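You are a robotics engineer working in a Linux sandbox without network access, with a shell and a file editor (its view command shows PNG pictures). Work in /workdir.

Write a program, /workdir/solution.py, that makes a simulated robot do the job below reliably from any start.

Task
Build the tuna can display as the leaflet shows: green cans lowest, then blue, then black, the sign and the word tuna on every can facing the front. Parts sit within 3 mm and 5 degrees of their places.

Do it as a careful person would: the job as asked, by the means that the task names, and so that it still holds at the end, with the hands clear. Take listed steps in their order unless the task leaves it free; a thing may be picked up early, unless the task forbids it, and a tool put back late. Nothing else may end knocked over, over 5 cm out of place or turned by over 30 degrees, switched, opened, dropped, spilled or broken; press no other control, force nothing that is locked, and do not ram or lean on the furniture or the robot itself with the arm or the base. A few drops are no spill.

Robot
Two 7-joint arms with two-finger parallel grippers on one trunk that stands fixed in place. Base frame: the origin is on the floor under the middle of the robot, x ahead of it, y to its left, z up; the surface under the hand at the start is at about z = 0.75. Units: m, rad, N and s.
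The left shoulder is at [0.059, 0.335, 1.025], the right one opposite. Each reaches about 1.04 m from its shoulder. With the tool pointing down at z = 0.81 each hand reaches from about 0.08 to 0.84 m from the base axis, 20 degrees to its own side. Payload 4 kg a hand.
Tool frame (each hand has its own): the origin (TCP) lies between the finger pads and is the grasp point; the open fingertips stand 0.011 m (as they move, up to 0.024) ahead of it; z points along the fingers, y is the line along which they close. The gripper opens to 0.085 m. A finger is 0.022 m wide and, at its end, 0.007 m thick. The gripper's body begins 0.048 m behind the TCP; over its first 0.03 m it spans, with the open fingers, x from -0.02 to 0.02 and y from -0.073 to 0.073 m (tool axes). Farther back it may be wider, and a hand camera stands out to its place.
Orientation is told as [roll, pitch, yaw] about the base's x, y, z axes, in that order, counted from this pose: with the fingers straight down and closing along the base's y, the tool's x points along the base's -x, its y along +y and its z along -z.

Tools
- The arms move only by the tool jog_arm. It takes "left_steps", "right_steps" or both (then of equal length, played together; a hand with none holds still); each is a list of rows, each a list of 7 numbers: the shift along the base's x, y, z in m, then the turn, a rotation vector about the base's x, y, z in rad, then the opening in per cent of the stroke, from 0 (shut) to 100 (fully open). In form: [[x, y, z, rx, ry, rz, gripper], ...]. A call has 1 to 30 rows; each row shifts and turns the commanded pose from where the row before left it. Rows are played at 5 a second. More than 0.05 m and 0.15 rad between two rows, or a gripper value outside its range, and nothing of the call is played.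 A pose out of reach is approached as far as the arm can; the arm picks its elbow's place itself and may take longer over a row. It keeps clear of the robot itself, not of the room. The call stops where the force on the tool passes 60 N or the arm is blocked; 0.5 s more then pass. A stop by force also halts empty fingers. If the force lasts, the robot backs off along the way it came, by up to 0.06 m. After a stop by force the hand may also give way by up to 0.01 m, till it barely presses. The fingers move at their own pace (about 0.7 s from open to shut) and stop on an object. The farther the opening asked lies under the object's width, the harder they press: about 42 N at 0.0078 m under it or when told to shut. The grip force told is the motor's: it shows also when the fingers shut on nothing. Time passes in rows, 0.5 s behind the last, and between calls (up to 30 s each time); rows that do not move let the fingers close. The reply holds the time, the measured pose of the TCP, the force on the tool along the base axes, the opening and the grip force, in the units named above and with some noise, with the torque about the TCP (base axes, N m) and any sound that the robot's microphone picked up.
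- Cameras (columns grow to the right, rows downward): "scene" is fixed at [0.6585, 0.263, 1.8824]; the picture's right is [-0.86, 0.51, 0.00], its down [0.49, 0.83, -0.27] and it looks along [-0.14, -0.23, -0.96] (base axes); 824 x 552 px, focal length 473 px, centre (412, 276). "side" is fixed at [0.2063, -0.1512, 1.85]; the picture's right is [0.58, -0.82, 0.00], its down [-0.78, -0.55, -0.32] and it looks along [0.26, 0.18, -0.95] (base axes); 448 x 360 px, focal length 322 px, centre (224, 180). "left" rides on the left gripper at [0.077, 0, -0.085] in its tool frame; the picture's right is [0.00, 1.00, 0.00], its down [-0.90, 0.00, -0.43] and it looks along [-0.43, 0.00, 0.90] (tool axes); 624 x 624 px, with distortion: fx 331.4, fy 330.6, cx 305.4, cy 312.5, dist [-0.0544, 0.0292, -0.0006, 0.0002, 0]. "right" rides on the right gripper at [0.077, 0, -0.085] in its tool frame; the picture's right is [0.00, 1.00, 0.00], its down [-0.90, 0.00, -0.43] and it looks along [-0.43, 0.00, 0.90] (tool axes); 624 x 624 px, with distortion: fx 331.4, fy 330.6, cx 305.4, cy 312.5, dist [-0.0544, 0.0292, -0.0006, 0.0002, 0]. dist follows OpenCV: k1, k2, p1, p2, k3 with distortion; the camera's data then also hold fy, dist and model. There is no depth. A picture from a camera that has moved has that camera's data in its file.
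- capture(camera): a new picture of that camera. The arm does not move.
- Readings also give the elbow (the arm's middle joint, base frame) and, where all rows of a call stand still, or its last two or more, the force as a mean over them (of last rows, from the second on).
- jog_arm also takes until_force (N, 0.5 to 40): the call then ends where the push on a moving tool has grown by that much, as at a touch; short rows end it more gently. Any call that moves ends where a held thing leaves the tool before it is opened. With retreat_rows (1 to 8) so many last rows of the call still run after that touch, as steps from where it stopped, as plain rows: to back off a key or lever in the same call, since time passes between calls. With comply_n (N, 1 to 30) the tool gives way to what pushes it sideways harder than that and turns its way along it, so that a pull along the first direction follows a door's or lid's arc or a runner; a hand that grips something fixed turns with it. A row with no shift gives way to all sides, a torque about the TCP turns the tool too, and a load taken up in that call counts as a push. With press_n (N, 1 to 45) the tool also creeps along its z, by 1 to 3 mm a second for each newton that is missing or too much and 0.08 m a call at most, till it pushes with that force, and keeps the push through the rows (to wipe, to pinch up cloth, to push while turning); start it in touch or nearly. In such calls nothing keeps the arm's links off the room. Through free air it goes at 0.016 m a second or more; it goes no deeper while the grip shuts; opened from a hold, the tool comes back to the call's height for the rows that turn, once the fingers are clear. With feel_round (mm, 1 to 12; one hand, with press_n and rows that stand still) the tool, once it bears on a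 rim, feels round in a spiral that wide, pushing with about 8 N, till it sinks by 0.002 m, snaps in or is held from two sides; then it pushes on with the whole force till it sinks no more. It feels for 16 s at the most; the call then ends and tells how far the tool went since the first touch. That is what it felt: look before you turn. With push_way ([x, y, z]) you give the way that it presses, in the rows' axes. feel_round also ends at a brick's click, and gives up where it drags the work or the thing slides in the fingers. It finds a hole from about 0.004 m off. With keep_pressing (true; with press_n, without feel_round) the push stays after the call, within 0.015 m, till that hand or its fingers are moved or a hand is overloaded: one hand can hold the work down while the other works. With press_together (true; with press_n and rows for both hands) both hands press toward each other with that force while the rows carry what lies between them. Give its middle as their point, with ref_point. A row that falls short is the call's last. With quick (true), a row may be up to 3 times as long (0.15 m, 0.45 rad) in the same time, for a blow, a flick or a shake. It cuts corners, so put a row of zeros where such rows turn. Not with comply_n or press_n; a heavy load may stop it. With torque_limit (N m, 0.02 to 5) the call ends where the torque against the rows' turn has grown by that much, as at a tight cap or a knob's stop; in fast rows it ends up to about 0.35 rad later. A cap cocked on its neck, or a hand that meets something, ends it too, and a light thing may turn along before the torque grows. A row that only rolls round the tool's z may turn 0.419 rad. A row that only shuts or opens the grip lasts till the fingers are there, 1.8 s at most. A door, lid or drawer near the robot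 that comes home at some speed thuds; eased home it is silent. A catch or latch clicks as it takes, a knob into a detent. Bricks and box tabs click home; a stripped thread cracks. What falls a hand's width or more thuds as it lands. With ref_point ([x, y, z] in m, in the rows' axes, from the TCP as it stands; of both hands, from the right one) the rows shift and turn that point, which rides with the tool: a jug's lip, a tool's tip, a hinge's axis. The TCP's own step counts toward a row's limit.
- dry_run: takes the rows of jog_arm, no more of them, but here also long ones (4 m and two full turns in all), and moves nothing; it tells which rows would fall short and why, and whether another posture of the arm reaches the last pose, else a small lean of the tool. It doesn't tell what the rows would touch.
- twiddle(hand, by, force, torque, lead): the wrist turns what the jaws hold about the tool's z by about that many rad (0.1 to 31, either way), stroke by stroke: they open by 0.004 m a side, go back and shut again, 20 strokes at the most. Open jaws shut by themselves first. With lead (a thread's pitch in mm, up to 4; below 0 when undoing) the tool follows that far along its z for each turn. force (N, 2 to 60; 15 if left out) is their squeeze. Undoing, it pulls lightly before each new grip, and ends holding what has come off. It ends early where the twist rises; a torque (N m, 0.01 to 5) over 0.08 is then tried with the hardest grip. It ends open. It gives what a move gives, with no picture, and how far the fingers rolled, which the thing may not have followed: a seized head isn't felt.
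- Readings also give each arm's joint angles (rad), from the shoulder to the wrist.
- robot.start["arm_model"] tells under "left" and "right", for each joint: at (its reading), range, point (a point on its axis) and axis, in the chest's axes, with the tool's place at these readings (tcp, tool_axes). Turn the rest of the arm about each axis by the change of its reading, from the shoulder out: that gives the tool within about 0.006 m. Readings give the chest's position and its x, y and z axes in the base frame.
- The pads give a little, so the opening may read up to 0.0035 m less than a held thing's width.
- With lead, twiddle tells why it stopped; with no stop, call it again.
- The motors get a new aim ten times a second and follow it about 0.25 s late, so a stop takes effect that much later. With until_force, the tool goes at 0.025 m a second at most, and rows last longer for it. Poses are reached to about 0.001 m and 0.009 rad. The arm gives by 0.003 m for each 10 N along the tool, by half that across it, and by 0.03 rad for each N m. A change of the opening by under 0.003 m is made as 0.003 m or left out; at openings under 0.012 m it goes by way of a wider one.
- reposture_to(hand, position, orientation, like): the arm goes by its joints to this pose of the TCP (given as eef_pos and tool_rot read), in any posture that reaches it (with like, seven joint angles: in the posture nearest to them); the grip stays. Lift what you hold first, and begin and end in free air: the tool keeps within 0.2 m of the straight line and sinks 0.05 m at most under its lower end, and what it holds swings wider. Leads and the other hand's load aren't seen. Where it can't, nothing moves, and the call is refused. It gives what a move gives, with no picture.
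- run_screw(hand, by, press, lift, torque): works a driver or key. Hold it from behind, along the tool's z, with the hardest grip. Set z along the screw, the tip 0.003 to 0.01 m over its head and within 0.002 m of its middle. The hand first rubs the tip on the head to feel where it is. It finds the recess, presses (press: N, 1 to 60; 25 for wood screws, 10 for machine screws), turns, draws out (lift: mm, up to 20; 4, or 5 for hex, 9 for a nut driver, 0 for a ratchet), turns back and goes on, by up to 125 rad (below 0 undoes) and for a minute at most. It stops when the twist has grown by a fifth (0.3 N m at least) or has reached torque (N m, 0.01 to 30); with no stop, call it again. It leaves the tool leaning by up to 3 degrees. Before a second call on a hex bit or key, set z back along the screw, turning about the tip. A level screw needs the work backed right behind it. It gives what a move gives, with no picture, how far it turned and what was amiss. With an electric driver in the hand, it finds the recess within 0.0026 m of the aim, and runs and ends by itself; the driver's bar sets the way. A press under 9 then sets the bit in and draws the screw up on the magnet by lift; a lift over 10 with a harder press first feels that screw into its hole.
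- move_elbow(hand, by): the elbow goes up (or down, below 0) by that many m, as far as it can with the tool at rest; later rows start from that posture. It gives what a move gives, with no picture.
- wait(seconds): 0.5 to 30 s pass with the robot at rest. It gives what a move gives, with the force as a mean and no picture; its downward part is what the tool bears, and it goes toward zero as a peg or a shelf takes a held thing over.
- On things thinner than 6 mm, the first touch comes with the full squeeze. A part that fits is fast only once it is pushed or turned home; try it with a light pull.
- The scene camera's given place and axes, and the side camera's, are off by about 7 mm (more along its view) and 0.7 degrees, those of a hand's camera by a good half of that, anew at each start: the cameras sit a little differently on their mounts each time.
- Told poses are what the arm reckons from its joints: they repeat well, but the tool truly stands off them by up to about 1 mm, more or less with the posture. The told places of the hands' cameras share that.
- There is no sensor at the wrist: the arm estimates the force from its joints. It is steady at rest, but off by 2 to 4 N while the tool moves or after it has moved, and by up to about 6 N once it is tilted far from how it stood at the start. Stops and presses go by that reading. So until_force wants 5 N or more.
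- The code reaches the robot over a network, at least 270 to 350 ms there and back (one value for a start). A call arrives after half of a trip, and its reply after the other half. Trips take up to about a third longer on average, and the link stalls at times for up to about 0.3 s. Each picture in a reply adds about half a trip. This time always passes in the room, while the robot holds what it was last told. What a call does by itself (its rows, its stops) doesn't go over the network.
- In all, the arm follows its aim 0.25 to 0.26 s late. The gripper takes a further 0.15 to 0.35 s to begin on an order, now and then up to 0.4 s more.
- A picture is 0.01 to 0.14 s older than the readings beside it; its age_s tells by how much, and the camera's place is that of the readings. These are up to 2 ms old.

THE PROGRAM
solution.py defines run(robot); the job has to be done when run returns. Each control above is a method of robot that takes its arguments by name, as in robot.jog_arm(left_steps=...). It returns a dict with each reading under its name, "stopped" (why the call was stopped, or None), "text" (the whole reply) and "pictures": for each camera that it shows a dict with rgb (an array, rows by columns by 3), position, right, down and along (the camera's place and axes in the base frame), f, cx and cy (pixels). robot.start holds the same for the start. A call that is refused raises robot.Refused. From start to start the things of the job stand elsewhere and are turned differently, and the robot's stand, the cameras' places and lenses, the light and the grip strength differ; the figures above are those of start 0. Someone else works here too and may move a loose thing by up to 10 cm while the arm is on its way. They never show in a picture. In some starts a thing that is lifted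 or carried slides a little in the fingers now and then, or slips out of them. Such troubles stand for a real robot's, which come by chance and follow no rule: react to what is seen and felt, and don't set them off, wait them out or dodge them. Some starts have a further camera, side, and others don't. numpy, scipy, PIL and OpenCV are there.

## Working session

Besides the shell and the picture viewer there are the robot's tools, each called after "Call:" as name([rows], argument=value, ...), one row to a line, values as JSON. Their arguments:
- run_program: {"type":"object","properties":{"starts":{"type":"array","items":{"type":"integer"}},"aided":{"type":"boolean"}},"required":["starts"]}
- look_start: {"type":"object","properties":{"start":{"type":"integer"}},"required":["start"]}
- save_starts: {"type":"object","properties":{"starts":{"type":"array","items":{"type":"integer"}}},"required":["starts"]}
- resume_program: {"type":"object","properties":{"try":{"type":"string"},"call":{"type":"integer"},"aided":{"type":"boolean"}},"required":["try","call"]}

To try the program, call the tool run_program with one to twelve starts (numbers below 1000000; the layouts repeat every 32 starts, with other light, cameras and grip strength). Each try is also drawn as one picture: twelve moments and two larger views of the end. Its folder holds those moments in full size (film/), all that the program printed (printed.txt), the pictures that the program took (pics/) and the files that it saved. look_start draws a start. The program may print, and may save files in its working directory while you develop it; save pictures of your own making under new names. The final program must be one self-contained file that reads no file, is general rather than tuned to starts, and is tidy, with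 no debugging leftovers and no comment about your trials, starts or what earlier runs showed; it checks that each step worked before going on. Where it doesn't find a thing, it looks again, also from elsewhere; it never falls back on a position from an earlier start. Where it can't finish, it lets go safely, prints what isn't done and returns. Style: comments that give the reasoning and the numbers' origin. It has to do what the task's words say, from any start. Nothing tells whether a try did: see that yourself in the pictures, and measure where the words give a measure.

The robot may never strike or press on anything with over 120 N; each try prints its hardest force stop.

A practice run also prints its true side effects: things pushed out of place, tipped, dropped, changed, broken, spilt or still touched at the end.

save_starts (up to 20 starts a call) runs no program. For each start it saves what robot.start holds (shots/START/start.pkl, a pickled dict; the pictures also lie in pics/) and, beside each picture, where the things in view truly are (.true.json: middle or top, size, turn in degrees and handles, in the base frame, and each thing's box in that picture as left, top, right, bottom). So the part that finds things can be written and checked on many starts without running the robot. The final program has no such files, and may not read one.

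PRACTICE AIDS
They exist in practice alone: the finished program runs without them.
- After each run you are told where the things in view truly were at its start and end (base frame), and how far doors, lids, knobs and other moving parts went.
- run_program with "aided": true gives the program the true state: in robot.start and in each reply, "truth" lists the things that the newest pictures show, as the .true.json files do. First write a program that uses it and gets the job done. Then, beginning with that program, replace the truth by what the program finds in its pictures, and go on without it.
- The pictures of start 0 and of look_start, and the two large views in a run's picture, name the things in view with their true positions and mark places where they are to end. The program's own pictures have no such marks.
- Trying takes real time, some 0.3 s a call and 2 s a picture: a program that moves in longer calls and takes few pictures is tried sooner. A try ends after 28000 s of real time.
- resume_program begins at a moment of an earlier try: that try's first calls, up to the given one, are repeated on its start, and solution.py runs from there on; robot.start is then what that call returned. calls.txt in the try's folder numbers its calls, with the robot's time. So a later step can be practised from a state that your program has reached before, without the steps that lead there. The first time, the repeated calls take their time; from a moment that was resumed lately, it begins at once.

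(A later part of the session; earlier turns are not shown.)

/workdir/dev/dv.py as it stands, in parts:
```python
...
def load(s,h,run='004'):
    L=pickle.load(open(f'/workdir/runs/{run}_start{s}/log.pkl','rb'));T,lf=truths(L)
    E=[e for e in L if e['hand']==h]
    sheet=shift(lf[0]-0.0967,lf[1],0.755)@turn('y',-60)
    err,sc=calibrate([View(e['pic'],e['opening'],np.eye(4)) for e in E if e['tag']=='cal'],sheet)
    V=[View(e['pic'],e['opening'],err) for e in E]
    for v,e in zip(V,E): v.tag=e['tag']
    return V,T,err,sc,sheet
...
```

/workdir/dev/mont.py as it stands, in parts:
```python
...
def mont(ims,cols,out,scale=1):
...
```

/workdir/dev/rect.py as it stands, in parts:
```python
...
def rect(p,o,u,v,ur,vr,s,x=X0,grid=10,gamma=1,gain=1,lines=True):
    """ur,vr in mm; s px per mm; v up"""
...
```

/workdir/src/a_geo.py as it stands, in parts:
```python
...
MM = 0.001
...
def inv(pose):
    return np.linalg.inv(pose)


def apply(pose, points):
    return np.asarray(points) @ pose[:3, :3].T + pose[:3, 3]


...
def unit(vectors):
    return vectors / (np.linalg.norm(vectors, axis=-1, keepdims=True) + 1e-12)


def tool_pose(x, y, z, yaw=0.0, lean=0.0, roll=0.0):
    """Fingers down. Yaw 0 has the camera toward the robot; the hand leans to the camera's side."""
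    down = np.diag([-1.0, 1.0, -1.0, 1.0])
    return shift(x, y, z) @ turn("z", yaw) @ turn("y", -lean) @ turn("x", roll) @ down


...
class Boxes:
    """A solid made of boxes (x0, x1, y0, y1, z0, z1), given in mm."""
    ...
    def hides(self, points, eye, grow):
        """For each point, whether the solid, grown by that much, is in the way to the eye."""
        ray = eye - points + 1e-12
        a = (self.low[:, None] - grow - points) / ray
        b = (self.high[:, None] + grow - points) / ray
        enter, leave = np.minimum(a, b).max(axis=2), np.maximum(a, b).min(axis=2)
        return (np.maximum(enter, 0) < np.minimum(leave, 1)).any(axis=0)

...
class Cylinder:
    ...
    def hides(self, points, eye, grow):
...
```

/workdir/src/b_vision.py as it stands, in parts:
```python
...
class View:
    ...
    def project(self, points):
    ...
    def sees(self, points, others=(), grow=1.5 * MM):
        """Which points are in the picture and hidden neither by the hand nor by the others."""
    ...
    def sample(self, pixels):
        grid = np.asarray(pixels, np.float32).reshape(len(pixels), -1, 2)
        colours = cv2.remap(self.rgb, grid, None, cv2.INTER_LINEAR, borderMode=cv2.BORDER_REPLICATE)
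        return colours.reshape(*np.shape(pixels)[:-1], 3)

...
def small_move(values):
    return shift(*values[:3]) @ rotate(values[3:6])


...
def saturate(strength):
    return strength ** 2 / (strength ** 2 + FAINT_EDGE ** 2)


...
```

```bash
cd /workdir && cat src/b_vision.py src/d_arm.py && cat dev/dv.py dev/build.py dev/exp3.py dev/mont.py
```

```text
from a_geo import *  # DEV
# ---------------------------------------------------------------------------- pictures

class View:
    """A picture from a hand camera, with the camera's pose set right by its mount error."""

    def __init__(self, picture, opening, mount_error):
        self.rgb = np.asarray(picture["rgb"], np.float32)
        self.focal = np.array([picture["f"], picture.get("fy", picture["f"])])
        self.centre = np.array([picture["cx"], picture["cy"]])
        self.distortion = picture.get("dist", np.zeros(5))
        axes = np.array([picture["right"], picture["down"], picture["along"]]).T
        self.told = shift(*picture["position"])
        self.told[:3, :3] = Rotation.from_matrix(axes).as_matrix()
        self.pose = self.told @ mount_error
        self.tool = self.told @ inv(CAMERA_MOUNT)
        self.hand = [p.at(self.tool @ p.pose) for p in hand_pieces(round(opening / MM))]

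    @property
    def eye(self):
        return origin(self.pose)

    def project(self, points):
        local = apply(inv(self.pose), points)
        depth = np.maximum(local[..., 2], 1e-3)
        x, y = np.clip(local[..., 0] / depth, -9, 9), np.clip(local[..., 1] / depth, -9, 9)
        k1, k2, p1, p2, k3 = self.distortion
        r2 = x * x + y * y
        radial = 1 + r2 * (k1 + r2 * (k2 + r2 * k3))
        bent = np.stack([x * radial + 2 * p1 * x * y + p2 * (r2 + 2 * x * x),
                         y * radial + 2 * p2 * x * y + p1 * (r2 + 2 * y * y)], axis=-1)
        return bent * self.focal + self.centre

    def sees(self, points, others=(), grow=1.5 * MM):
        """Which points are in the picture and hidden neither by the hand nor by the others."""
        flat = np.reshape(points, (-1, 3))
        pixels = self.project(flat)
        seen = ((pixels > 5) & (pixels < np.array(self.rgb.shape[1::-1]) - 6)).all(axis=1)
        for thing in (*self.hand, *others):
            seen[seen] = ~thing.hides(flat[seen], self.eye, grow)
        return seen.reshape(np.shape(points)[:-1])

    def sample(self, pixels):
        grid = np.asarray(pixels, np.float32).reshape(len(pixels), -1, 2)
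        colours = cv2.remap(self.rgb, grid, None, cv2.INTER_LINEAR, borderMode=cv2.BORDER_REPLICATE)
        return colours.reshape(*np.shape(pixels)[:-1], 3)

    def colours(self, points):
        return self.sample(self.project(points))

    def flatten(self, grid, others=(), grow=3 * MM):
        """The picture laid onto a grid of points, and where that is valid."""
        seen = self.sees(grid[::4, ::4], others, grow).repeat(4, axis=0).repeat(4, axis=1)
        seen = ndimage.minimum_filter(seen[:grid.shape[0], :grid.shape[1]], 7)
        return self.colours(grid), seen


def plane_grid(pose, x_range, y_range, step):
    x, y = np.meshgrid(np.arange(*x_range, step), np.arange(*y_range, step), indexing="ij")
    return apply(pose, np.stack([x, y, 0 * x], axis=-1))


def small_move(values):
    return shift(*values[:3]) @ rotate(values[3:6])


def calibrate(views, sheet):
    """The camera's mount error, from several views of the leaflet, whose face is the xy plane
    of sheet. With the right error, all views put a printed corner at one spot of one plane.
    Also gives what scatter is left, in m."""
    step = 0.6 * MM
    grid = plane_grid(sheet, (0, SHEET_HEIGHT), (-SHEET_WIDTH / 2, SHEET_WIDTH / 2), step)
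    flats = []
    for view in views:
        rgb, seen = view.flatten(grid, grow=8 * MM)
        grey = cv2.GaussianBlur(rgb.mean(axis=2), None, 1.0)
        grey = 128 * grey / (cv2.GaussianBlur(grey, None, 12) + 1)
        flats.append((np.clip(grey, 0, 255).astype(np.uint8), ndimage.minimum_filter(seen, 25)))

    def rays(view, spots):
        points = apply(sheet, np.c_[spots[:, ::-1] * step - [0, SHEET_WIDTH / 2], 0 * spots[:, 0]])
        return apply(inv(view.pose), points)

    pairs = []
    for (a, (flat_a, seen_a)), (b, (flat_b, seen_b)) in itertools.combinations(zip(views, flats), 2):
        both = (seen_a & seen_b).astype(np.uint8)
        spots = cv2.goodFeaturesToTrack(flat_a, 60, 0.05, 16, mask=both, blockSize=7)
        if spots is None:
            continue
        flat_a, flat_b = (np.where(ndimage.maximum_filter(both, 25), f, 128).astype(np.uint8)
                          for f in (flat_a, flat_b))
        flow = dict(winSize=(25, 25), maxLevel=3)
        there = cv2.calcOpticalFlowPyrLK(flat_a, flat_b, spots, None, **flow)[0]
        back = cv2.calcOpticalFlowPyrLK(flat_b, flat_a, there, None, **flow)[0]
        good = np.linalg.norm(back - spots, axis=2)[:, 0] < 0.3
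        if good.sum() >= 5:
            pairs.append(((a, rays(a, spots[good, 0])), (b, rays(b, there[good, 0]))))
    if len(pairs) < len(views):
        return np.eye(4), 1.0

    def misses(values):
        to_plane = inv(sheet @ small_move([0, 0, *values[6:], 0]))

        def hits(view, ways):
            camera = to_plane @ view.told @ small_move(values)
            ways = ways @ camera[:3, :3].T
            return camera[:2, 3] - ways[:, :2] * camera[2, 3] / ways[:, 2:]

        return np.concatenate([hits(*a) - hits(*b) for a, b in pairs]).ravel() / MM

    values = optimize.least_squares(misses, np.zeros(9), loss="soft_l1", x_scale=0.005).x
    result = optimize.least_squares(misses, values, loss="cauchy", f_scale=0.4, x_scale=0.005)
    return small_move(result.x), np.median(abs(result.fun)) * MM


# ---------------------------------------------------------------------------- fitting edges

FAINT_EDGE = 0.03    # change of brightness per pixel that counts half; grain gives about 0.01


def edge_profiles(thing, view, others, frame, reach):
    """For each edge point in view: how much of an edge the picture has across it, in steps of
    half a pixel up to reach, and by how many pixels each small move of frame shifts it."""
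    points, ways = thing.shape.edges(apply(inv(thing.pose), view.eye))
    points, ways = apply(thing.pose, points), ways @ thing.pose[:3, :3].T
    seen = view.sees(points, others)
    points, ways = points[seen], ways[seen]
    if not seen.any():
        return np.zeros((0, 4 * reach + 1)), np.zeros((0, 6))
    pixels = view.project(points)
    along = unit(view.project(points + 1e-4 * ways) - pixels)
    across = along[:, ::-1] * [1, -1]
    offsets = np.arange(-2 * reach - 6, 2 * reach + 7) / 2
    lines = pixels[:, None] + offsets[:, None] * across[:, None]
    profile = np.mean([view.sample(lines + s * along[:, None]) for s in range(-2, 3)], axis=0)
    slope = 2 * ndimage.gaussian_filter1d(profile, 1.6, axis=1, order=1)
    level = ndimage.uniform_filter1d(profile.mean(axis=2), 25, axis=1) + 20
    if reach <= 6:  # one level for the whole profile leaves its peaks exactly where they are
        level = level.mean(axis=1, keepdims=True)
    strength = (np.sqrt((slope ** 2).mean(axis=2)) / level)[:, 6:-6]
    axes = frame[:3, :3].T
    moves = [*axes, *(np.cross(axis, points - origin(frame)) for axis in axes)]
    shifts = [((view.project(points + 1e-5 * m) - pixels) * across).sum(axis=1) / 1e-5 for m in moves]
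    return strength, np.stack(shifts, axis=1)


def saturate(strength):
    return strength ** 2 / (strength ** 2 + FAINT_EDGE ** 2)


def fit(thing, views, others=(), axes=np.eye(4), slide=8 * MM, twist=5.0, firm=(0.3 * MM, 0.1)):
    """Moves a thing till its edges lie on those in the pictures. It is searched for in the xy
    plane of axes (the table, or the finger pads) as far as slide and twist; it leaves that plane
    by about firm (m, degrees). Gives the thing and the share of its edges that were found."""
    middle = thing.shape.skin.mean(axis=0)

    def profiles(reach):
        frame = axes.copy()
        frame[:3, 3] = apply(thing.pose, middle)
        found = [edge_profiles(thing, view, others, frame, reach) for view in views]
        return frame, np.concatenate([f[0] for f in found]), np.concatenate([f[1] for f in found])

    def moved(frame, values):
        return thing.at(frame @ small_move(values) @ inv(frame) @ thing.pose)

    # Parallel edges lie only 3 mm apart, so all poses are tried on ever finer grids first.
    span = np.array([slide, slide, np.radians(twist)])
    while True:
        _, _, shifts = profiles(1)
        if len(shifts) < 20:
            return thing, 0.0
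        sweep = abs(shifts[:, [0, 1, 5]]) * span
        reach = int(min(sweep.sum(axis=1).max(), 150)) + 2
        frame, strength, shifts = profiles(reach)
        some = np.arange(0, len(shifts), 1 + len(shifts) // 700)
        counts = np.clip(np.ceil(np.percentile(sweep, 90, axis=0) / 1.5), 0, 9).astype(int)
        coarseness = max((np.percentile(sweep, 90, axis=0) / np.maximum(counts, 1)).max(), 1)
        table = ndimage.maximum_filter1d(saturate(strength[some]), int(coarseness) | 1, axis=1)
        table = ndimage.gaussian_filter1d(table, 0.6 * coarseness, axis=1)
        tries = np.array(list(itertools.product(
            *(np.arange(-n, n + 1) * s / max(n, 1) for n, s in zip(counts, span)))))
        places = np.rint(2 * (tries @ shifts[some][:, [0, 1, 5]].T + reach)).astype(int)
        scores = table[np.arange(len(some)), np.clip(places, 0, 4 * reach)].mean(axis=1)
        x, y, spin = tries[np.argmax(scores - 0.01 * ((tries / (span + 1e-9)) ** 2).sum(axis=1))]
        thing = moved(frame, [x, y, 0, 0, 0, spin])
        if coarseness <= 2:
            break
        span = span / 3

    # Then robust least squares on the nearest peak of each profile.
    prior = 1 / np.array([0.02, 0.02, firm[0], *np.radians([firm[1], firm[1], max(twist, 0.01)])])
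    total = np.zeros(6)
    for tolerance in (1.5, 1.0, 0.7, 0.7):
        frame, strength, shifts = profiles(4)
        if len(shifts) < 20:
            return thing, 0.0
        offsets = np.arange(-7, 8) / 2
        left, here, right = strength[:, :-2], strength[:, 1:-1], strength[:, 2:]
        peaks = (here >= left) & (here > right)
        best = np.argmax(peaks * here * np.exp(-0.5 * (offsets / (1.5 * tolerance)) ** 2), axis=1)
        left, here, right, peak = (a[np.arange(len(best)), best] for a in (left, here, right, peaks))
        miss = offsets[best] + 0.25 * peak * (right - left) / (2 * here - left - right + 1e-9)
        found = peak * saturate(here)
        # Neighbouring points share their errors, so that ten count as about one.
        weight = found / (1 + (miss / tolerance) ** 2) ** 2 / (10 * 0.5 ** 2)
        values = np.linalg.solve(shifts.T * weight @ shifts + np.diag(prior ** 2),
                                 shifts.T @ (weight * miss) - prior ** 2 * total)
        total += values
        thing = moved(frame, values)
    return thing, np.mean(found * (abs(miss) < 1.5))


SHEET_WIDTH, SHEET_HEIGHT = 0.42, 0.30
from b_vision import *  # DEV
# ---------------------------------------------------------------------------- an arm

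class Arm:
    """One arm: its readings, a model of how it will move, and the calls that move it."""

    REACH = 0.722        # shoulder to wrist; stretched it is 0.735, where the arm can't steer
    WRIST = 0.31         # from the TCP back to the wrist joint

    def __init__(self, robot, name):
        self.robot, self.name, self.side = robot, name, 1 if name == "left" else -1
        model = robot.start["arm_model"][name]
        chest = shift(*robot.start["chest position"])
        self.points = apply(chest, model["point"])
        self.axes = unit(np.array(model["axis"]))
        self.modelled_at = np.array(model["at"])
        self.low, self.high = np.array(model["range"]).T
        self.modelled_tool = chest @ shift(*model["tcp"])
        self.modelled_tool[:3, :3] = Rotation.from_matrix(np.array(model["tool_axes"]).T).as_matrix()
        self.mount_error = np.eye(4)
        self.asked_opening = FULL_OPENING
        self.read(robot.start)

    def read(self, reply):
        self.joints = np.array(reply[self.name + "_joint angles"])
        roll, pitch, yaw = np.degrees(reply[self.name + "_tool_rot"])
        self.tool = tool_pose(*reply[self.name + "_eef_pos"], yaw, -pitch, roll)
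        self.opening = reply[self.name + "_opening"]
        self.force = np.array(reply[self.name + "_contact_force"])
        self.stopped = reply["stopped"]

    def chain(self, joints):
        """The tool's pose, and a point on each joint's axis and that axis, at these angles."""
        turns = Rotation.from_rotvec(self.axes * (joints - self.modelled_at)[:, None]).as_matrix()
        pose, points, axes = np.eye(4), np.zeros((7, 3)), np.zeros((7, 3))
        for i, (point, axis, matrix) in enumerate(zip(self.points, self.axes, turns)):
            points[i], axes[i] = pose[:3, :3] @ point + pose[:3, 3], pose[:3, :3] @ axis
            pose[:3, :3] = pose[:3, :3] @ matrix
            pose[:3, 3] = points[i] - pose[:3, :3] @ point
        return pose @ self.modelled_tool, points, axes

    def follow(self, joints, poses):
        """The joint angles at each pose of a path, or None if the arm can't keep to it. Like the
        robot, this takes the smallest joint steps and works round a joint that is at its end."""
        result = []
        for pose in poses:
            before = joints
            for _ in range(6):
                tool, points, axes = self.chain(joints)
                miss = np.r_[origin(pose) - origin(tool), rotation_between(tool, pose)]
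                if np.linalg.norm(miss) < 0.002:
                    break
                jacobian = np.r_[np.cross(axes, origin(tool) - points).T, axes.T]
                for _ in range(2):
                    step = jacobian.T @ np.linalg.solve(jacobian @ jacobian.T + 1e-5 * np.eye(6), miss)
                    at_end = ((joints <= self.low) & (step < 0)) | ((joints >= self.high) & (step > 0))
                    jacobian[:, at_end] = 0
                joints = np.clip(joints + step, self.low, self.high)
            else:
                return None
            if abs(joints - before).max() > 0.7:  # so fast only close to a singular posture
                return None
            result.append(joints)
        return np.array(result)

    def stretch(self, pose):
        """From the shoulder to the wrist, with the tool at this pose."""
        return apply(pose, [0, 0, -self.WRIST]) - self.points[1]

    def reaches(self, pose):
        return 0.33 < np.linalg.norm(self.stretch(pose)) < self.REACH

    def play(self, poses, rest=0, **options):
        """Goes through the poses and stands for rest rows. False if the robot stopped it."""
        percent = float(np.clip(100 * self.asked_opening / FULL_OPENING, 0, 100))
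        rows = [[*(origin(b) - origin(a)).tolist(), *rotation_between(a, b).tolist(), percent]
                for a, b in zip([self.tool, *poses], poses)] + [[0.0] * 6 + [percent]] * rest
        for first in range(0, len(rows), 30):
            steps = {self.name + "_steps": rows[first:first + 30]}
            self.read(self.robot.jog_arm(**steps, **options))
            if self.stopped:
                return False
        return True

    def move(self, pose, step=0.03, **options):
        return self.play(line(self.tool, pose, step), **options)

    def grip(self, opening):
        self.asked_opening = opening
        self.play([], rest=2)

    def rest(self, seconds=0.5):
        self.read(self.robot.wait(seconds=seconds))

    def look(self):
        """The arm is still creeping when a move returns, and a picture is older than its pose."""
        self.rest()
        picture = self.robot.capture(camera=self.name)["pictures"][self.name]
        return View(picture, self.opening, self.mount_error)


import sys; sys.path.insert(0,'/workdir/src')
import pickle,time
from b_vision import *
from mont import mont
np.set_printoptions(precision=2,suppress=True,linewidth=200)
NAMES={'display base':'base','display post':'post','small sweet corn can':'green can','small spring water can':'blue can','small hot pepper can':'black can','long shelf':'long shelf','short shelf':'short shelf','display sign':'sign'}
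def true_thing(t):
    k=NAMES[t['name']];P=shift(*t['centre'][:2],t['foot_top_z'][0])@turn('z',t['yaw']+90)
    if k=='base':P=P@shift(0.034)
    if 'shelf' in k:P=P@shift(0.035)
    if k=='post':P=shift(*t['centre'])@turn('z',t['yaw']+90)@turn('y',t['tilt'])
    return part(k,P)
def truths(E):
    o={}
    for e in E:
        for t in e['truth']: o[t['name'],tuple(t['centre'])]=t
    lf=[t for t in o.values() if t['name']=='leaflet']
    return [true_thing(t) for t in o.values() if t['name'] in NAMES],lf[0]['centre'] if lf else None
def overlay(view,things,others=(),scale=4,pad=12,gamma=0.7,size=None,draw=True):
    U=[]
    for t in things:
        p,_=t.shape.edges(apply(inv(t.pose),view.eye));p=apply(t.pose,p);p=p[view.sees(p,[o for o in others if o is not t])];U.append(view.project(p))
    U=np.concatenate(U)
    if not len(U): return np.zeros((10,10,3),np.uint8)
    lo=np.maximum(U.min(0)-pad,0).astype(int);hi=np.minimum(U.max(0)+pad,624).astype(int)
    if size: scale=size/max(hi-lo)
    im=(255*(view.rgb[lo[1]:hi[1],lo[0]:hi[0]]/255)**gamma).astype(np.uint8)
    im=cv2.resize(im,None,fx=scale,fy=scale,interpolation=cv2.INTER_CUBIC)
    if draw:
        for u in U: cv2.circle(im,tuple(np.rint(((u-lo+0.5)*scale-0.5)*16).astype(int)),16,(255,0,0),-1,cv2.LINE_AA,4)
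    return np.ascontiguousarray(im[::-1,::-1])
def load(s,h,run='004'):
    L=pickle.load(open(f'/workdir/runs/{run}_start{s}/log.pkl','rb'));T,lf=truths(L)
    E=[e for e in L if e['hand']==h]
    sheet=shift(lf[0]-0.0967,lf[1],0.755)@turn('y',-60)
    err,sc=calibrate([View(e['pic'],e['opening'],np.eye(4)) for e in E if e['tag']=='cal'],sheet)
    V=[View(e['pic'],e['opening'],err) for e in E]
    for v,e in zip(V,E): v.tag=e['tag']
    return V,T,err,sc,sheet
SETS=[(s,h) for s in(1,4,10,13) for h in('left','right') if (s,h)!=(10,'right')]
import sys,re
def cat(files):
    return ''.join(''.join(l for l in open(f) if '# DEV' not in l) for f in files)
if __name__=='__main__':
    open('/workdir/solution.py','w').write(cat(sys.argv[1:]))
import pickle
LOG=[]
class Rec:
    def __init__(s,r): s._r=r; s.start=r.start; s.Refused=r.Refused; s.tag=''
    def __getattr__(s,n):
        def f(**k):
            r=getattr(s._r,n)(**k)
            if n=='capture': LOG.append(dict(tag=s.tag,hand=k['camera'],pic=r['pictures'][k['camera']],truth=r['truth'],opening=s.last[k['camera']+'_opening'],read={a:b for a,b in s.last.items() if a!='truth'}))
            else: s.last=r
            return r
        return f
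def run(robot):
    robot=Rec(robot)
    try: main(robot)
    finally: pickle.dump(LOG,open('log.pkl','wb'))
def main(robot):
    np.set_printoptions(precision=2,suppress=True)
    L=Arm(robot,'left');R=Arm(robot,'right')
    def look(a,t): robot.tag=t; return a.look()
    def say(a,t): print(t,origin(a.tool)*1000,a.force,a.opening,a.stopped,a.joints,{k:v for k,v in robot.last.items() if not k.startswith(('left_','right_','chest')) and k not in('text','truth','pictures','stopped')})
    wx,wy=0.8625,0.01
    R.read(robot.move_elbow(hand='right',by=0.1))
    for x,y,z,yaw,lean in ((-.30,.10,.98,-10,25),(-.30,-.02,.90,15,25),(-.29,.04,.92,55,15),(-.29,.06,.90,100,0),(-.30,.03,.93,150,-20),(-.32,.08,.89,10,5)):
        L.move(tool_pose(wx+x,wy+y,z,yaw,lean)); look(L,'cal')
    # small steps
    L.move(tool_pose(.54,.05,.85,30,15)); v0=look(L,'step');t0=L.tool
    for d in ([.5,0,0],[.5,0,0],[-.5,0,0],[-.5,0,0],[0,.3,0],[0,.3,0],[0,-.3,0],[0,-.3,0],[0,0,-10],[0,0,-10],[0,0,10],[0,0,10]):
        L.move(shift(*np.array(d)*MM)@L.tool,step=0.003); v=look(L,'step'); print(d,(origin(v.tool)-origin(v0.tool))*1000,(origin(L.tool)-origin(t0))*1000,np.degrees(rotation_between(v0.tool,v.tool)),L.force)
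    L.move(tool_pose(.45,.3,1.0,30,15))
    # short shelf by the tab
    g=tool_pose(0.760,-0.310,0.7545,0,0)@shift(0,0,-tip_ahead(0.047))
    g=tool_pose(0.760,-0.310,0.7535,0,12)@shift(0,0,-tip_ahead(0.047))
    R.asked_opening=0.06
    R.move(shift(0,0,0.08)@g);look(R,'hover');R.move(g,until_force=8);say(R,'down');R.grip(0);say(R,'grip');look(R,'held')
    R.move(shift(-.02,0,0.1)@g);look(R,'held')
    R.move(tool_pose(.5,-.1,1.05,-60,0))
    R.move(tool_pose(.5,-.06,1.0,-90,-50));say(R,'show')
    L.move(tool_pose(.5,.16,1.0,90,-40));L.move(tool_pose(.5,.06,.98,90,-90));say(L,'see');look(L,'under')
    L.move(tool_pose(.47,.05,.95,105,-95));look(L,'under')
    L.move(tool_pose(.53,.05,.95,75,-95));look(L,'under')
    R.move(tool_pose(.5,-.06,1.0,-90,0));look(L,'under')
    R.move(tool_pose(.5,-.07,1.0,-10,12));look(L,'under')
    R.move(tool_pose(.5,-.07,1.0,-10,12,50));look(L,'under')
    L.move(tool_pose(.47,.03,.93,95,-100));look(L,'under')
    R.move(tool_pose(.5,-.1,1.0,-10,12))
    R.move(shift(-.02,0,0.1)@g);R.move(g,until_force=8);say(R,'put');R.grip(0.06);R.move(shift(-.03,0,0.1)@g)
    # sign
    S=shift(.82,-.295,.75)@turn('z',5)
    g=S@shift(-.012)@turn('y',-30)@shift(.012,0,0.02)@tool_pose(0,0,0,90)@shift(0,0,-tip_ahead(0.024))
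    R.asked_opening=0.078
    R.move(tool_pose(.6,-.28,.98,-100,0));R.move(tool_pose(.6,-.28,.98,-200,0));R.move(g@shift(0,0,-.07));look(R,'signhover')
    R.move(g,until_force=8);say(R,'sign down');look(R,'signhover');R.grip(0);say(R,'sign grip');look(R,'signheld')
    R.move(g@shift(0,0,-.1));look(R,'signheld')
    R.move(tool_pose(.55,-.15,1.05,-200,0));R.move(tool_pose(.5,-.07,1.03,-180,0,-50));look(L,'signunder')
    L.move(tool_pose(.53,.04,.93,80,-105));look(L,'signunder')
    R.move(tool_pose(.5,-.07,1.0,-180,0,-85));look(L,'signunder')
    L.move(tool_pose(.5,.03,.95,90,-100));look(L,'signunder')
import sys,pickle,numpy as np,cv2
from PIL import Image
def load(f):
    if f.endswith('.pkl'):
        d=pickle.load(open(f,'rb')); return list(d['pictures'].values())[0]['rgb']
    return np.array(Image.open(f).convert('RGB'))
def mont(ims,cols,out,scale=1):
    ims=[cv2.resize(i,None,fx=scale,fy=scale,interpolation=cv2.INTER_CUBIC if scale>1 else cv2.INTER_AREA) if scale!=1 else i for i in ims]
    h=max(i.shape[0] for i in ims);w=max(i.shape[1] for i in ims)
    rows=(len(ims)+cols-1)//cols
    W=np.zeros((h*rows,w*cols,3),np.uint8)
    for k,i in enumerate(ims):
        if i.ndim==2:i=np.dstack([i]*3)
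        W[(k//cols)*h:(k//cols)*h+i.shape[0],(k%cols)*w:(k%cols)*w+i.shape[1]]=i
    Image.fromarray(W).save(out)
if __name__=='__main__':
    out,cols,scale=sys.argv[1],int(sys.argv[2]),float(sys.argv[3])
    ims=[]
    for f in sys.argv[4:]:
        i=load(f)
        if i.shape[0]==624: i=np.ascontiguousarray(i[::-1,::-1])
        i=i.copy(); cv2.putText(i,f.split('/')[-1],(5,20),0,0.6,(255,255,0),1); ims.append(i)
    mont(ims,cols,out,scale)
```

```bash
cd /workdir && ls runs runs/005_start0 runs/005_start0/pics dev && cat shots/0/pics/*scene.true.json | head -c 5000; python3 -c "
import pickle
L=pickle.load(open('runs/005_start0/log.pkl','rb'))
for i,e in enumerate(L): print(i,e['tag'],e['hand'],e['opening'])
"
```

```text
dev:
ba.py
build.py
dv.py
emu.py
exp3.py
explib.py
m.png
m1.png
m2.png
m3.png
m4.png
mont.py
rect.py
tr.py

runs:
002_start0
003_start0
004_start1
004_start10
004_start12
004_start13
004_start4
004_start9
005_start0

runs/005_start0:
calls.txt
film
film.png
log.pkl
pics
printed.txt
solution.py

runs/005_start0/pics:
000_left.json
000_left.png
000_right.json
000_right.png
000_scene.json
000_scene.png
000_side.json
000_side.png
005_left.json
005_left.png
009_left.json
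009_left.png
012_left.json
012_left.png
016_left.json
016_left.png
020_left.json
020_left.png
024_left.json
024_left.png
027_left.json
027_left.png
031_left.json
031_left.png
035_left.json
035_left.png
038_left.json
038_left.png
042_left.json
042_left.png
045_left.json
045_left.png
049_left.json
049_left.png
052_left.json
052_left.png
056_left.json
056_left.png
059_left.json
059_left.png
063_left.json
063_left.png
066_left.json
066_left.png
070_left.json
070_left.png
075_right.json
075_right.png
080_right.json
080_right.png
084_right.json
084_right.png
092_left.json
092_left.png
096_left.json
096_left.png
099_left.json
099_left.png
103_left.json
103_left.png
107_left.json
107_left.png
110_left.json
110_left.png
114_left.json
114_left.png
127_right.json
127_right.png
130_right.json
130_right.png
134_right.json
134_right.png
137_right.json
137_right.png
142_left.json
142_left.png
145_left.json
145_left.png
149_left.json
149_left.png
152_left.json
152_left.png
{"time_s": 0.0, "things": [{"name": "display base", "centre": [0.558, 0.018, 0.772], "size": [0.27, 0.116, 0.044], "yaw": -96.0, "tilt": 0, "foot_top_z": [0.75, 0.794], "box": [352, 239, 443, 358]}, {"name": "display post", "centre": [0.718, -0.433, 0.756], "size": [0.03, 0.012, 0.164], "yaw": -101.0, "tilt": 90, "foot_top_z": [0.75, 0.762], "box": [221, 166, 286, 198]}, {"name": "small sweet corn can", "centre": [0.508, 0.219, 0.769], "size": [0.053, 0.053, 0.038], "yaw": -64.0, "tilt": 0, "foot_top_z": [0.75, 0.788], "box": [448, 345, 472, 370]}, {"name": "small sweet corn can", "centre": [0.533, 0.336, 0.769], "size": [0.053, 0.053, 0.038], "yaw": -112.0, "tilt": 0, "foot_top_z": [0.75, 0.788], "box": [466, 397, 491, 422]}, {"name": "small sweet corn can", "centre": [0.61, 0.234, 0.769], "size": [0.053, 0.053, 0.038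], "yaw": -121.0, "tilt": 0, "foot_top_z": [0.75, 0.788], "box": [413, 375, 437, 400]}, {"name": "small sweet corn can", "centre": [0.637, 0.336, 0.769], "size": [0.053, 0.053, 0.038], "yaw": -93.0, "tilt": 0, "foot_top_z": [0.75, 0.788], "box": [426, 422, 451, 448]}, {"name": "long shelf", "centre": [0.748, 0.364, 0.755], "size": [0.185, 0.094, 0.011], "yaw": -89.0, "tilt": 0, "foot_top_z": [0.75, 0.761], "box": [375, 424, 443, 517]}, {"name": "small spring water can", "centre": [0.524, -0.197, 0.769], "size": [0.053, 0.053, 0.038], "yaw": 173.0, "tilt": 0, "foot_top_z": [0.75, 0.788], "box": [353, 204, 375, 229]}, {"name": "small spring water can", "centre": [0.501, -0.27, 0.769], "size": [0.053, 0.053, 0.038], "yaw": 3.0, "tilt": 0, "foot_top_z": [0.75, 0.788], "box": [346, 177, 369, 202]}, {"name": "small spring water can", "centre": [0.519, -0.391, 0.769], "size": [0.053, 0.053, 0.038], "yaw": -41.0, "tilt": 0, "foot_top_z": [0.75, 0.788], "box": [317, 143, 340, 169]}, {"name": "short shelf", "centre": [0.729, -0.31, 0.755], "size": [0.125, 0.094, 0.011], "yaw": -90.0, "tilt": 0, "foot_top_z": [0.75, 0.761], "box": [250, 193, 300, 244]}, {"name": "small hot pepper can", "centre": [0.615, -0.208, 0.769], "size": [0.053, 0.053, 0.038], "yaw": -54.0, "tilt": 0, "foot_top_z": [0.75, 0.788], "box": [318, 218, 341, 243]}, {"name": "small hot pepper can", "centre": [0.607, -0.328, 0.769], "size": [0.053, 0.053, 0.038], "yaw": -100.0, "tilt": 0, "foot_top_z": [0.75, 0.788], "box": [298, 179, 322, 204]}, {"name": "display sign", "centre": [0.82, -0.295, 0.775], "size": [0.13, 0.024, 0.05], "yaw": -85.0, "tilt": 0, "foot_top_z": [0.75, 0.8], "box": [217, 216, 245, 241]}, {"name": "leaflet", "centre": [0.766, 0.01, 0.883], "size": [0.42, 0.193, 0.265], "yaw": -90.0, "tilt": 0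, "foot_top_z": [0.75, 1.015], "box": [214, 239, 399, 442]}]}0 cal left 0.0852
1 cal left 0.0852
2 cal left 0.0852
3 cal left 0.0852
4 cal left 0.0852
5 cal left 0.0852
6 step left 0.0852
7 step left 0.0852
8 step left 0.0852
9 step left 0.0852
10 step left 0.0852
11 step left 0.0852
12 step left 0.0852
13 step left 0.0852
14 step left 0.0852
15 step left 0.0852
16 step left 0.0852
17 step left 0.0852
18 step left 0.0852
19 hover right 0.0604
20 held right 0.046
21 held right 0.046
22 under left 0.0852
23 under left 0.0852
24 under left 0.0852
25 under left 0.0852
26 under left 0.0852
27 under left 0.0852
28 under left 0.0852
29 signhover right 0.0785
30 signhover right 0.0785
31 signheld right 0.024
32 signheld right 0.024
33 signunder left 0.0852
34 signunder left 0.0852
35 signunder left 0.0852
36 signunder left 0.0852
```

View /workdir/start0/pics/000_scene.png

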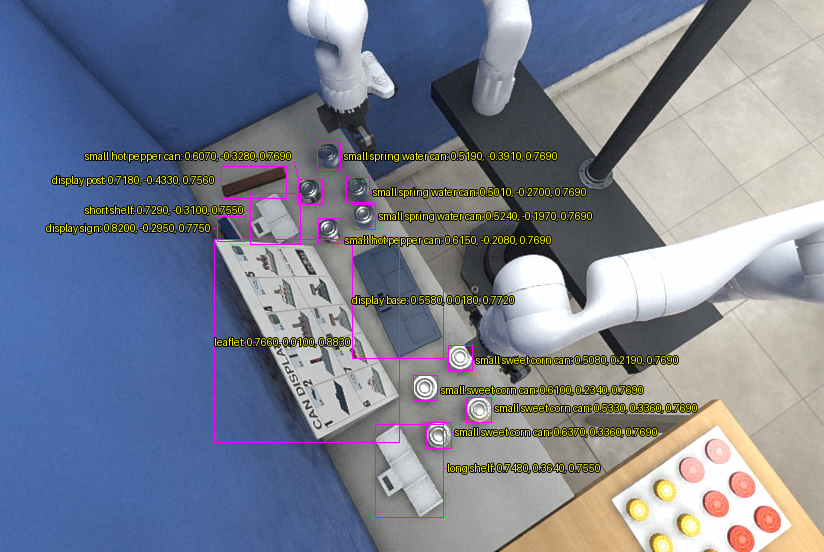

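View /workdir/dev/m1.png

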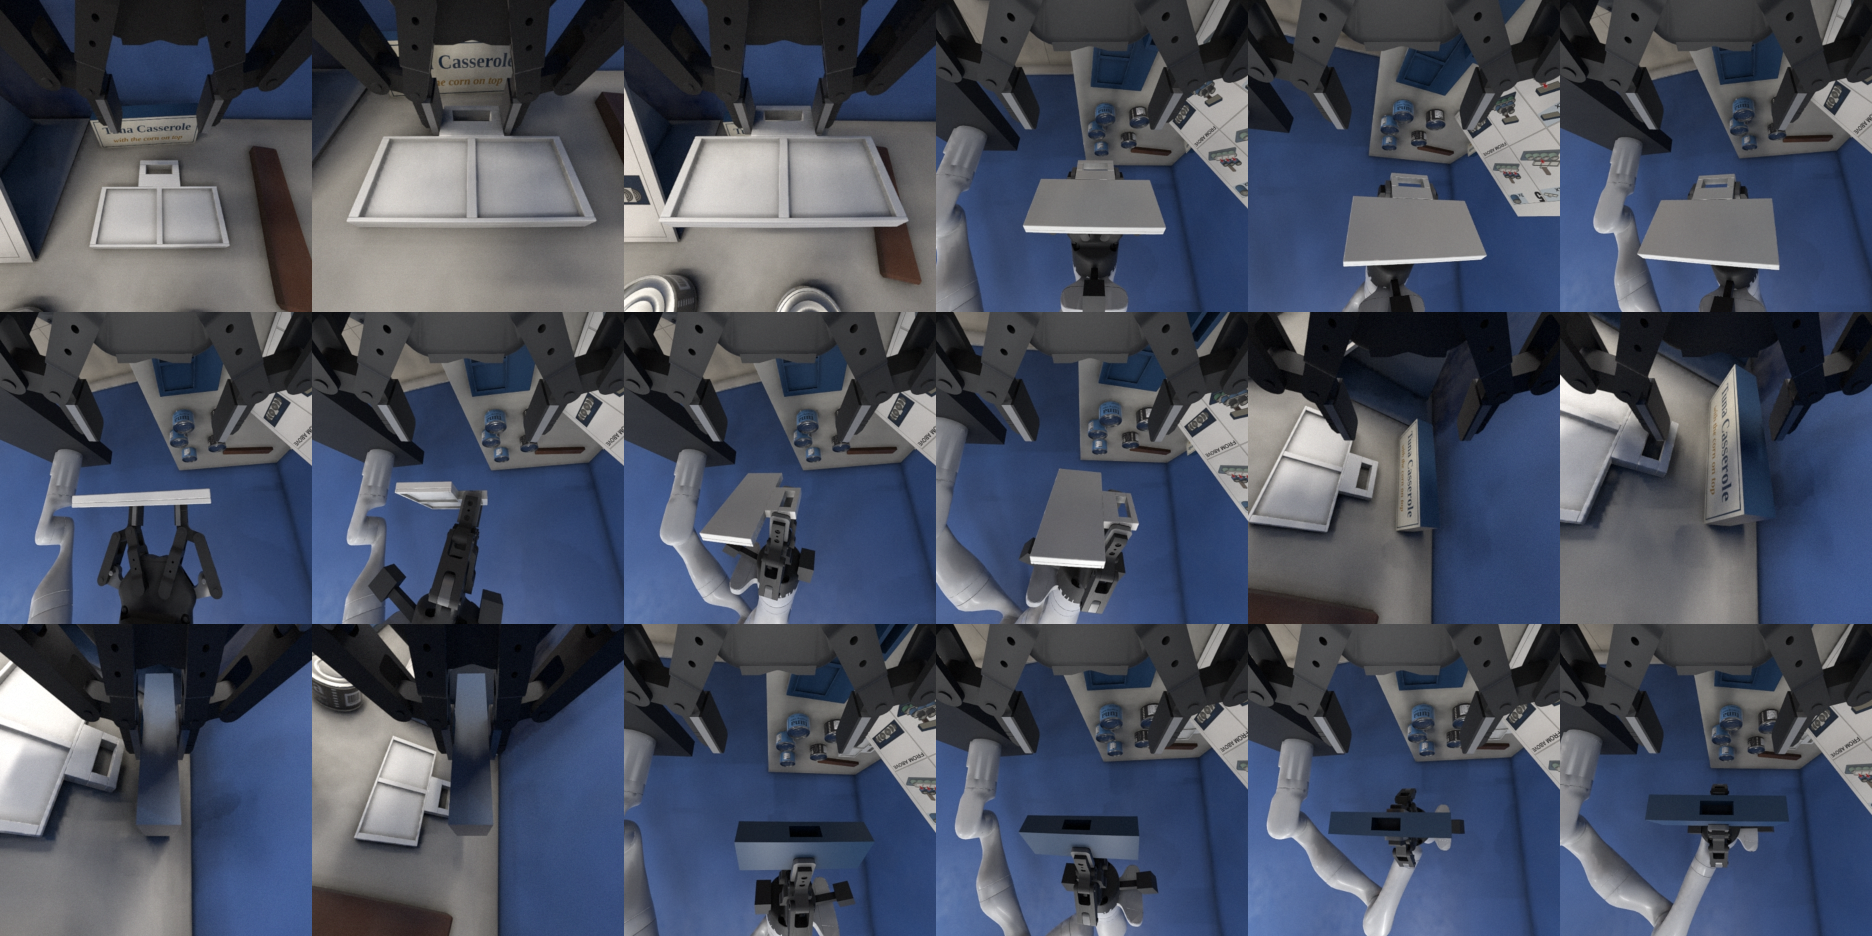

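```bash
cd /workdir/dev && cat > t.py <<'E'
from dv import *
L=pickle.load(open('../runs/005_start0/log.pkl','rb'))
def crop(i,x0,y0,w,h,s=4):
    im=L[i]['pic']['rgb'][::-1,::-1][y0:y0+h,x0:x0+w]
    return cv2.resize(np.ascontiguousarray(im),None,fx=s,fy=s,interpolation=cv2.INTER_CUBIC)
mont([crop(26,150,300,220,160),crop(27,140,310,220,160),crop(28,170,310,220,160),crop(22,220,300,220,160)],2,'m.png')
E
python3 t.py
```

```text
(no output)
```

View /workdir/dev/m.png

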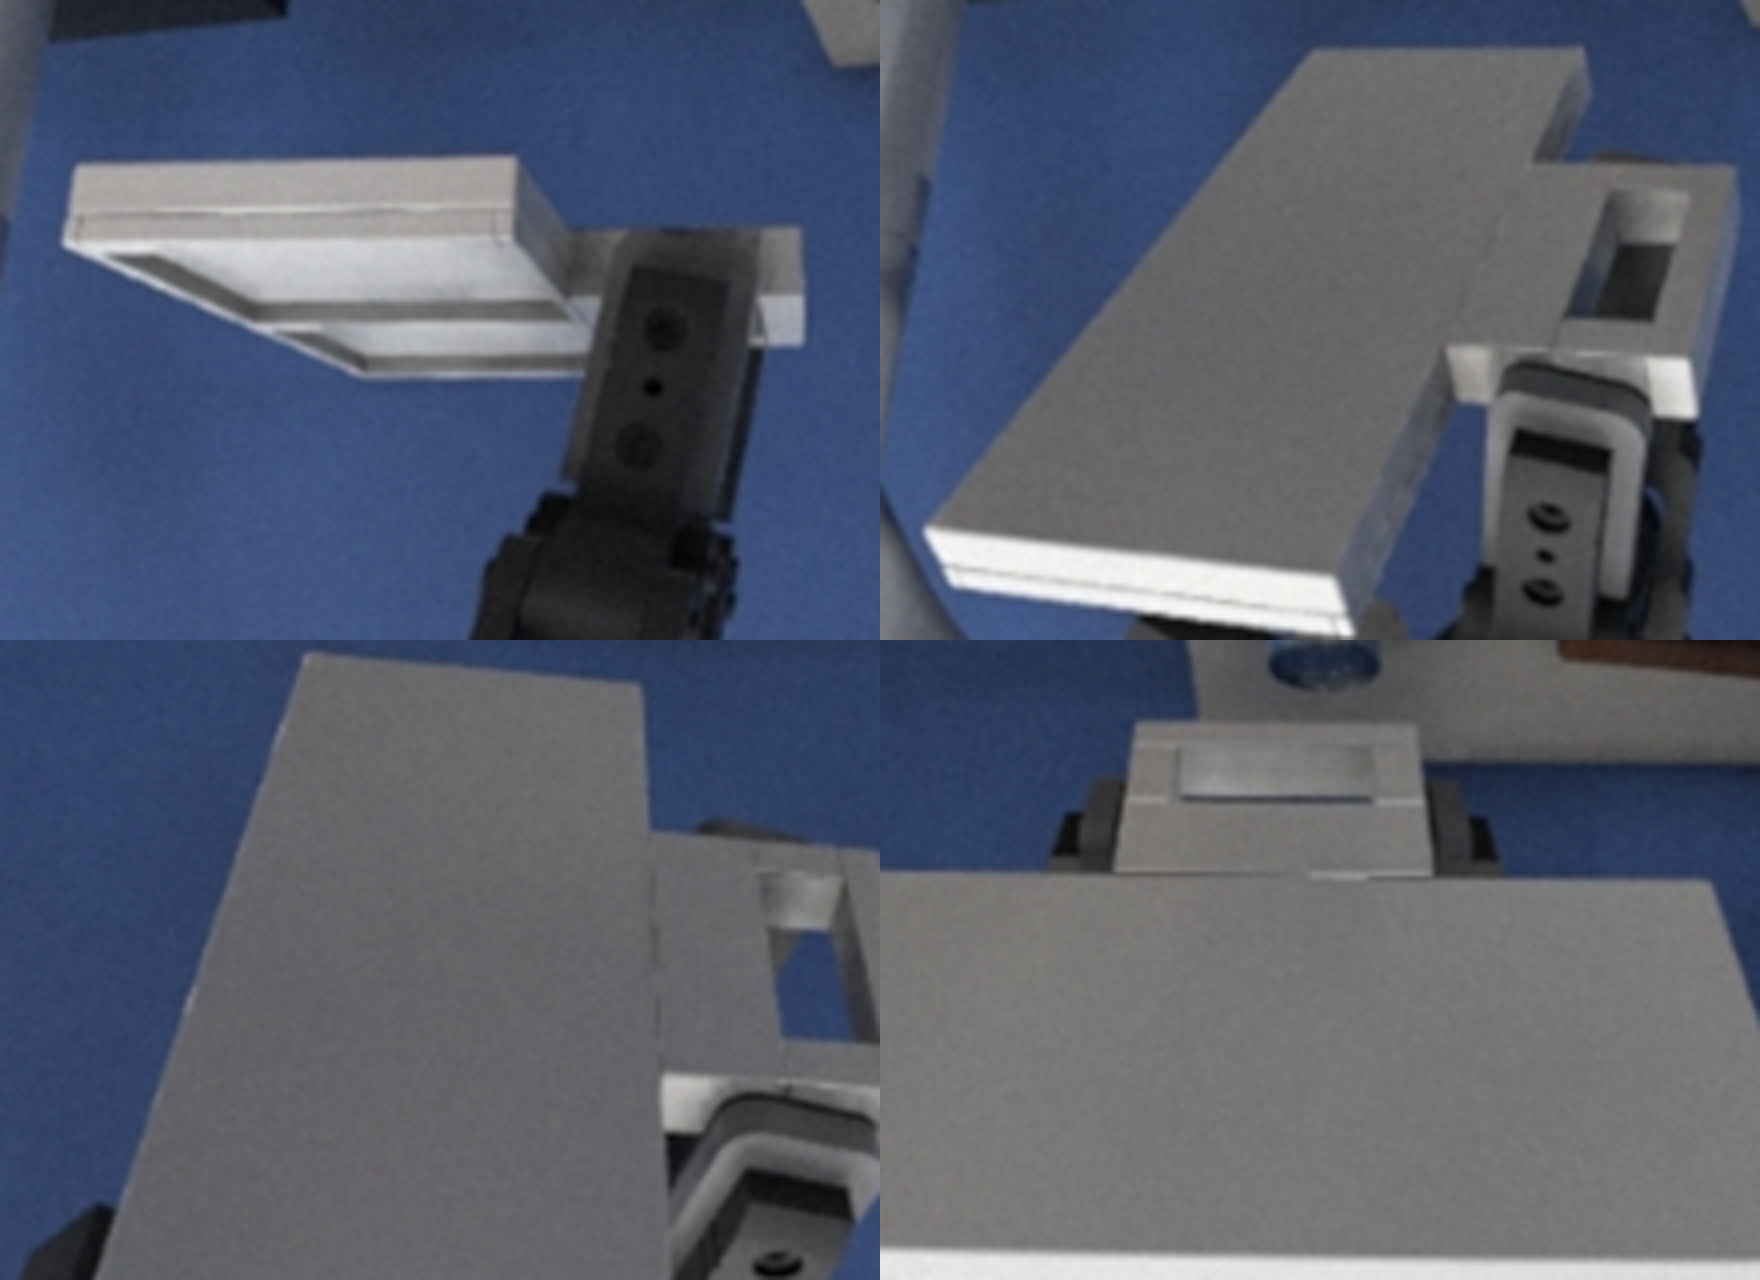

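```bash
cd /workdir/dev && cat > pfit.py <<'E'
from dv import *
def pfit(make,par,free,views,poses,others=None,pose_sig=(1,0.3),iters=8,shared=None,tol0=3):
    """make(par)->list of boxes; poses: one pose per view (each refined with prior); returns par, poses"""
    par=dict(par);poses=[p.copy() for p in poses];tot=np.zeros((len(views),6))
    for it in range(iters):
        tol=max(0.7,tol0*0.7**it)
        B=Boxes(*make(par),spacing=1.5)
        P,W,A,Bn=B.ridges
        # owner box and relative coords
        rel=(P[None]-B.low[:,None])/(B.high-B.low)[:,None]
        ok=((rel>-1e-6)&(rel<1+1e-6)).all(2)&(((abs(rel)<1e-6)|(abs(rel-1)<1e-6)).sum(2)>=2)
        own=ok.argmax(0);rel=rel[own,np.arange(len(P))]
        D=[]
        for k in free:
            q=dict(par);q[k]+=0.01;B2=Boxes(*make(q));D.append((B2.low[own]+rel*(B2.high-B2.low)[own]-P)/0.01)
        n=len(free)+6*len(views)+6;H=np.zeros((n,n));g=np.zeros(n);Q=[]
        for i,(v,T) in enumerate(zip(views,poses)):
            eye=apply(inv(T),v.eye);s=~B.hides(P+0.05*MM*(A+Bn),eye,0);s[s]=v.sees(apply(T,P[s]),others[i] if others else ())
            p=apply(T,P[s]);w=W[s]@T[:3,:3].T;px=v.project(p);al=unit(v.project(p+1e-4*w)-px);ac=al[:,::-1]*[1,-1]
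            off=np.arange(-30,31)/4
            prof=np.mean([v.sample(px[:,None]+off[:,None]*ac[:,None]+t*al[:,None]) for t in range(-2,3)],0)
            sl=4*ndimage.gaussian_filter1d(prof,3.2,axis=1,order=1);st=np.sqrt((sl**2).mean(2))/(prof.mean((1,2))[:,None]+20)
            l,h,r=st[:,:-2],st[:,1:-1],st[:,2:];pk=(h>=l)&(h>r);o=off[1:-1]
            b=np.argmax(pk*h*np.exp(-.5*(o/(1.5*tol))**2),1);ar=np.arange(len(b));miss=o[b];f=pk[ar,b]*saturate(h[ar,b])
            wt=f/(1+(miss/tol)**2)**2/(10*.25);Q.append(np.mean(f*(abs(miss)<1)))
            J=np.zeros((len(p),n))
            for k,d in enumerate(D): J[:,k]=((v.project(p+0.01*d[s]@T[:3,:3].T)-px)*ac).sum(1)/0.01
            for k in range(6):
                e=np.zeros(6);e[k]=1e-5;J[:,len(free)+6*i+k]=J[:,n-6+k]=((v.project(apply(T@small_move(e),P[s]))-px)*ac).sum(1)/1e-5
            H+=J.T*wt@J;g+=J.T@(wt*miss)
        pr=np.r_[[1/2**2]*len(free),np.tile([1/(pose_sig[0]*MM)**2]*3+[1/np.radians(pose_sig[1])**2]*3,len(views)),shared if shared is not None else [1e4]*6]
        g[len(free):-6]-=pr[len(free):-6]*tot.ravel()
        x=np.linalg.solve(H+np.diag(pr),g);sd=np.sqrt(np.diag(np.linalg.inv(H+np.diag(pr))))
        for k,name in enumerate(free): par[name]+=x[k]
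        dx=x[len(free):-6].reshape(-1,6);tot+=dx
        poses=[T@small_move(d+x[-6:]) for T,d in zip(poses,dx)]
    print(' '.join(f'{k}={par[k]:.2f}({sd[i]:.2f})' for i,k in enumerate(free)),np.array(Q))
    return par,poses
def tool_of(rd,h):
    r,p,y=np.degrees(rd[h+'_tool_rot']);return tool_pose(*rd[h+'_eef_pos'],y,-p,r)
E
cat > t.py <<'E'
from pfit import *
L=pickle.load(open('../runs/005_start0/log.pkl','rb'))
V,T,err,sc,sheet=load(0,'left','005');print(sc*1000)
import rect
print(rect.X0)
errR=small_move(rect.X0) if len(rect.X0)==6 else None
E
python3 t.py; cat rect.py; ls ../runs/002_start0 ../runs/003_start0
```

```text
0.12291844502142213
[ 0.   -0.   -0.01  0.   -0.   -0.  ]
from ba import *
from mont import mont
X0=np.array([0.58,-0.72,-5.19,0.77,-1.59,-2.51])/1000
def rect(p,o,u,v,ur,vr,s,x=X0,grid=10,gamma=1,gain=1,lines=True):
    """ur,vr in mm; s px per mm; v up"""
    us=np.arange(ur[0],ur[1],1/s);vs=np.arange(vr[1],vr[0],-1/s)
    U,V=np.meshgrid(us,vs);P=np.array(o)+(U[...,None]*np.array(u)+V[...,None]*np.array(v))/1000
    m=proj(p,P,x).reshape(*U.shape,2).astype(np.float32)
    im=cv2.remap(p['rgb'],m,None,cv2.INTER_CUBIC)
    im=(255*np.clip(gain*(im/255.)**gamma,0,1)).astype(np.uint8)
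    if grid:
        ov=im.copy()
        for g in range(int(np.ceil(ur[0]/grid))*grid,ur[1],grid):
            c=int(round((g-ur[0])*s));cv2.line(ov,(c,0),(c,im.shape[0] if lines else 8),(255,255,0),1)
            if g%(2*grid)==0:cv2.putText(im,str(g),(c+1,20),0,0.35,(255,0,0));cv2.putText(ov,str(g),(c+1,20),0,0.35,(255,0,0))
        for g in range(int(np.ceil(vr[0]/grid))*grid,vr[1],grid):
            c=int(round((vr[1]-g)*s));cv2.line(ov,(0,c),(im.shape[1] if lines else 8,c),(255,255,0),1)
            if g%(2*grid)==0:cv2.putText(im,str(g),(9,c+3),0,0.35,(255,0,0));cv2.putText(ov,str(g),(9,c+3),0,0.35,(255,0,0))
        im=cv2.addWeighted(im,0.75,ov,0.25,0)
    return im
../runs/002_start0:
a0.pkl
a1.pkl
a2.pkl
a3.pkl
a4.pkl
a5.pkl
a6.pkl
base1.pkl
base2.pkl
base3.pkl
calls.txt
cans1.pkl
cans2.pkl
cans3.pkl
film
film.png
lcans.pkl
lshelf.pkl
pics
post1.pkl
printed.txt
shelf1.pkl
sign1.pkl
solution.py

../runs/003_start0:
calls.txt
film
film.png
g0.pkl
g1.pkl
g2.pkl
g3.pkl
g4.pkl
leafside.pkl
pics
printed.txt
r00.pkl
r01.pkl
r02.pkl
r03.pkl
r04.pkl
r05.pkl
r06.pkl
r07.pkl
r08.pkl
r09.pkl
r10.pkl
solution.py
wall1.pkl
wall2.pkl
```

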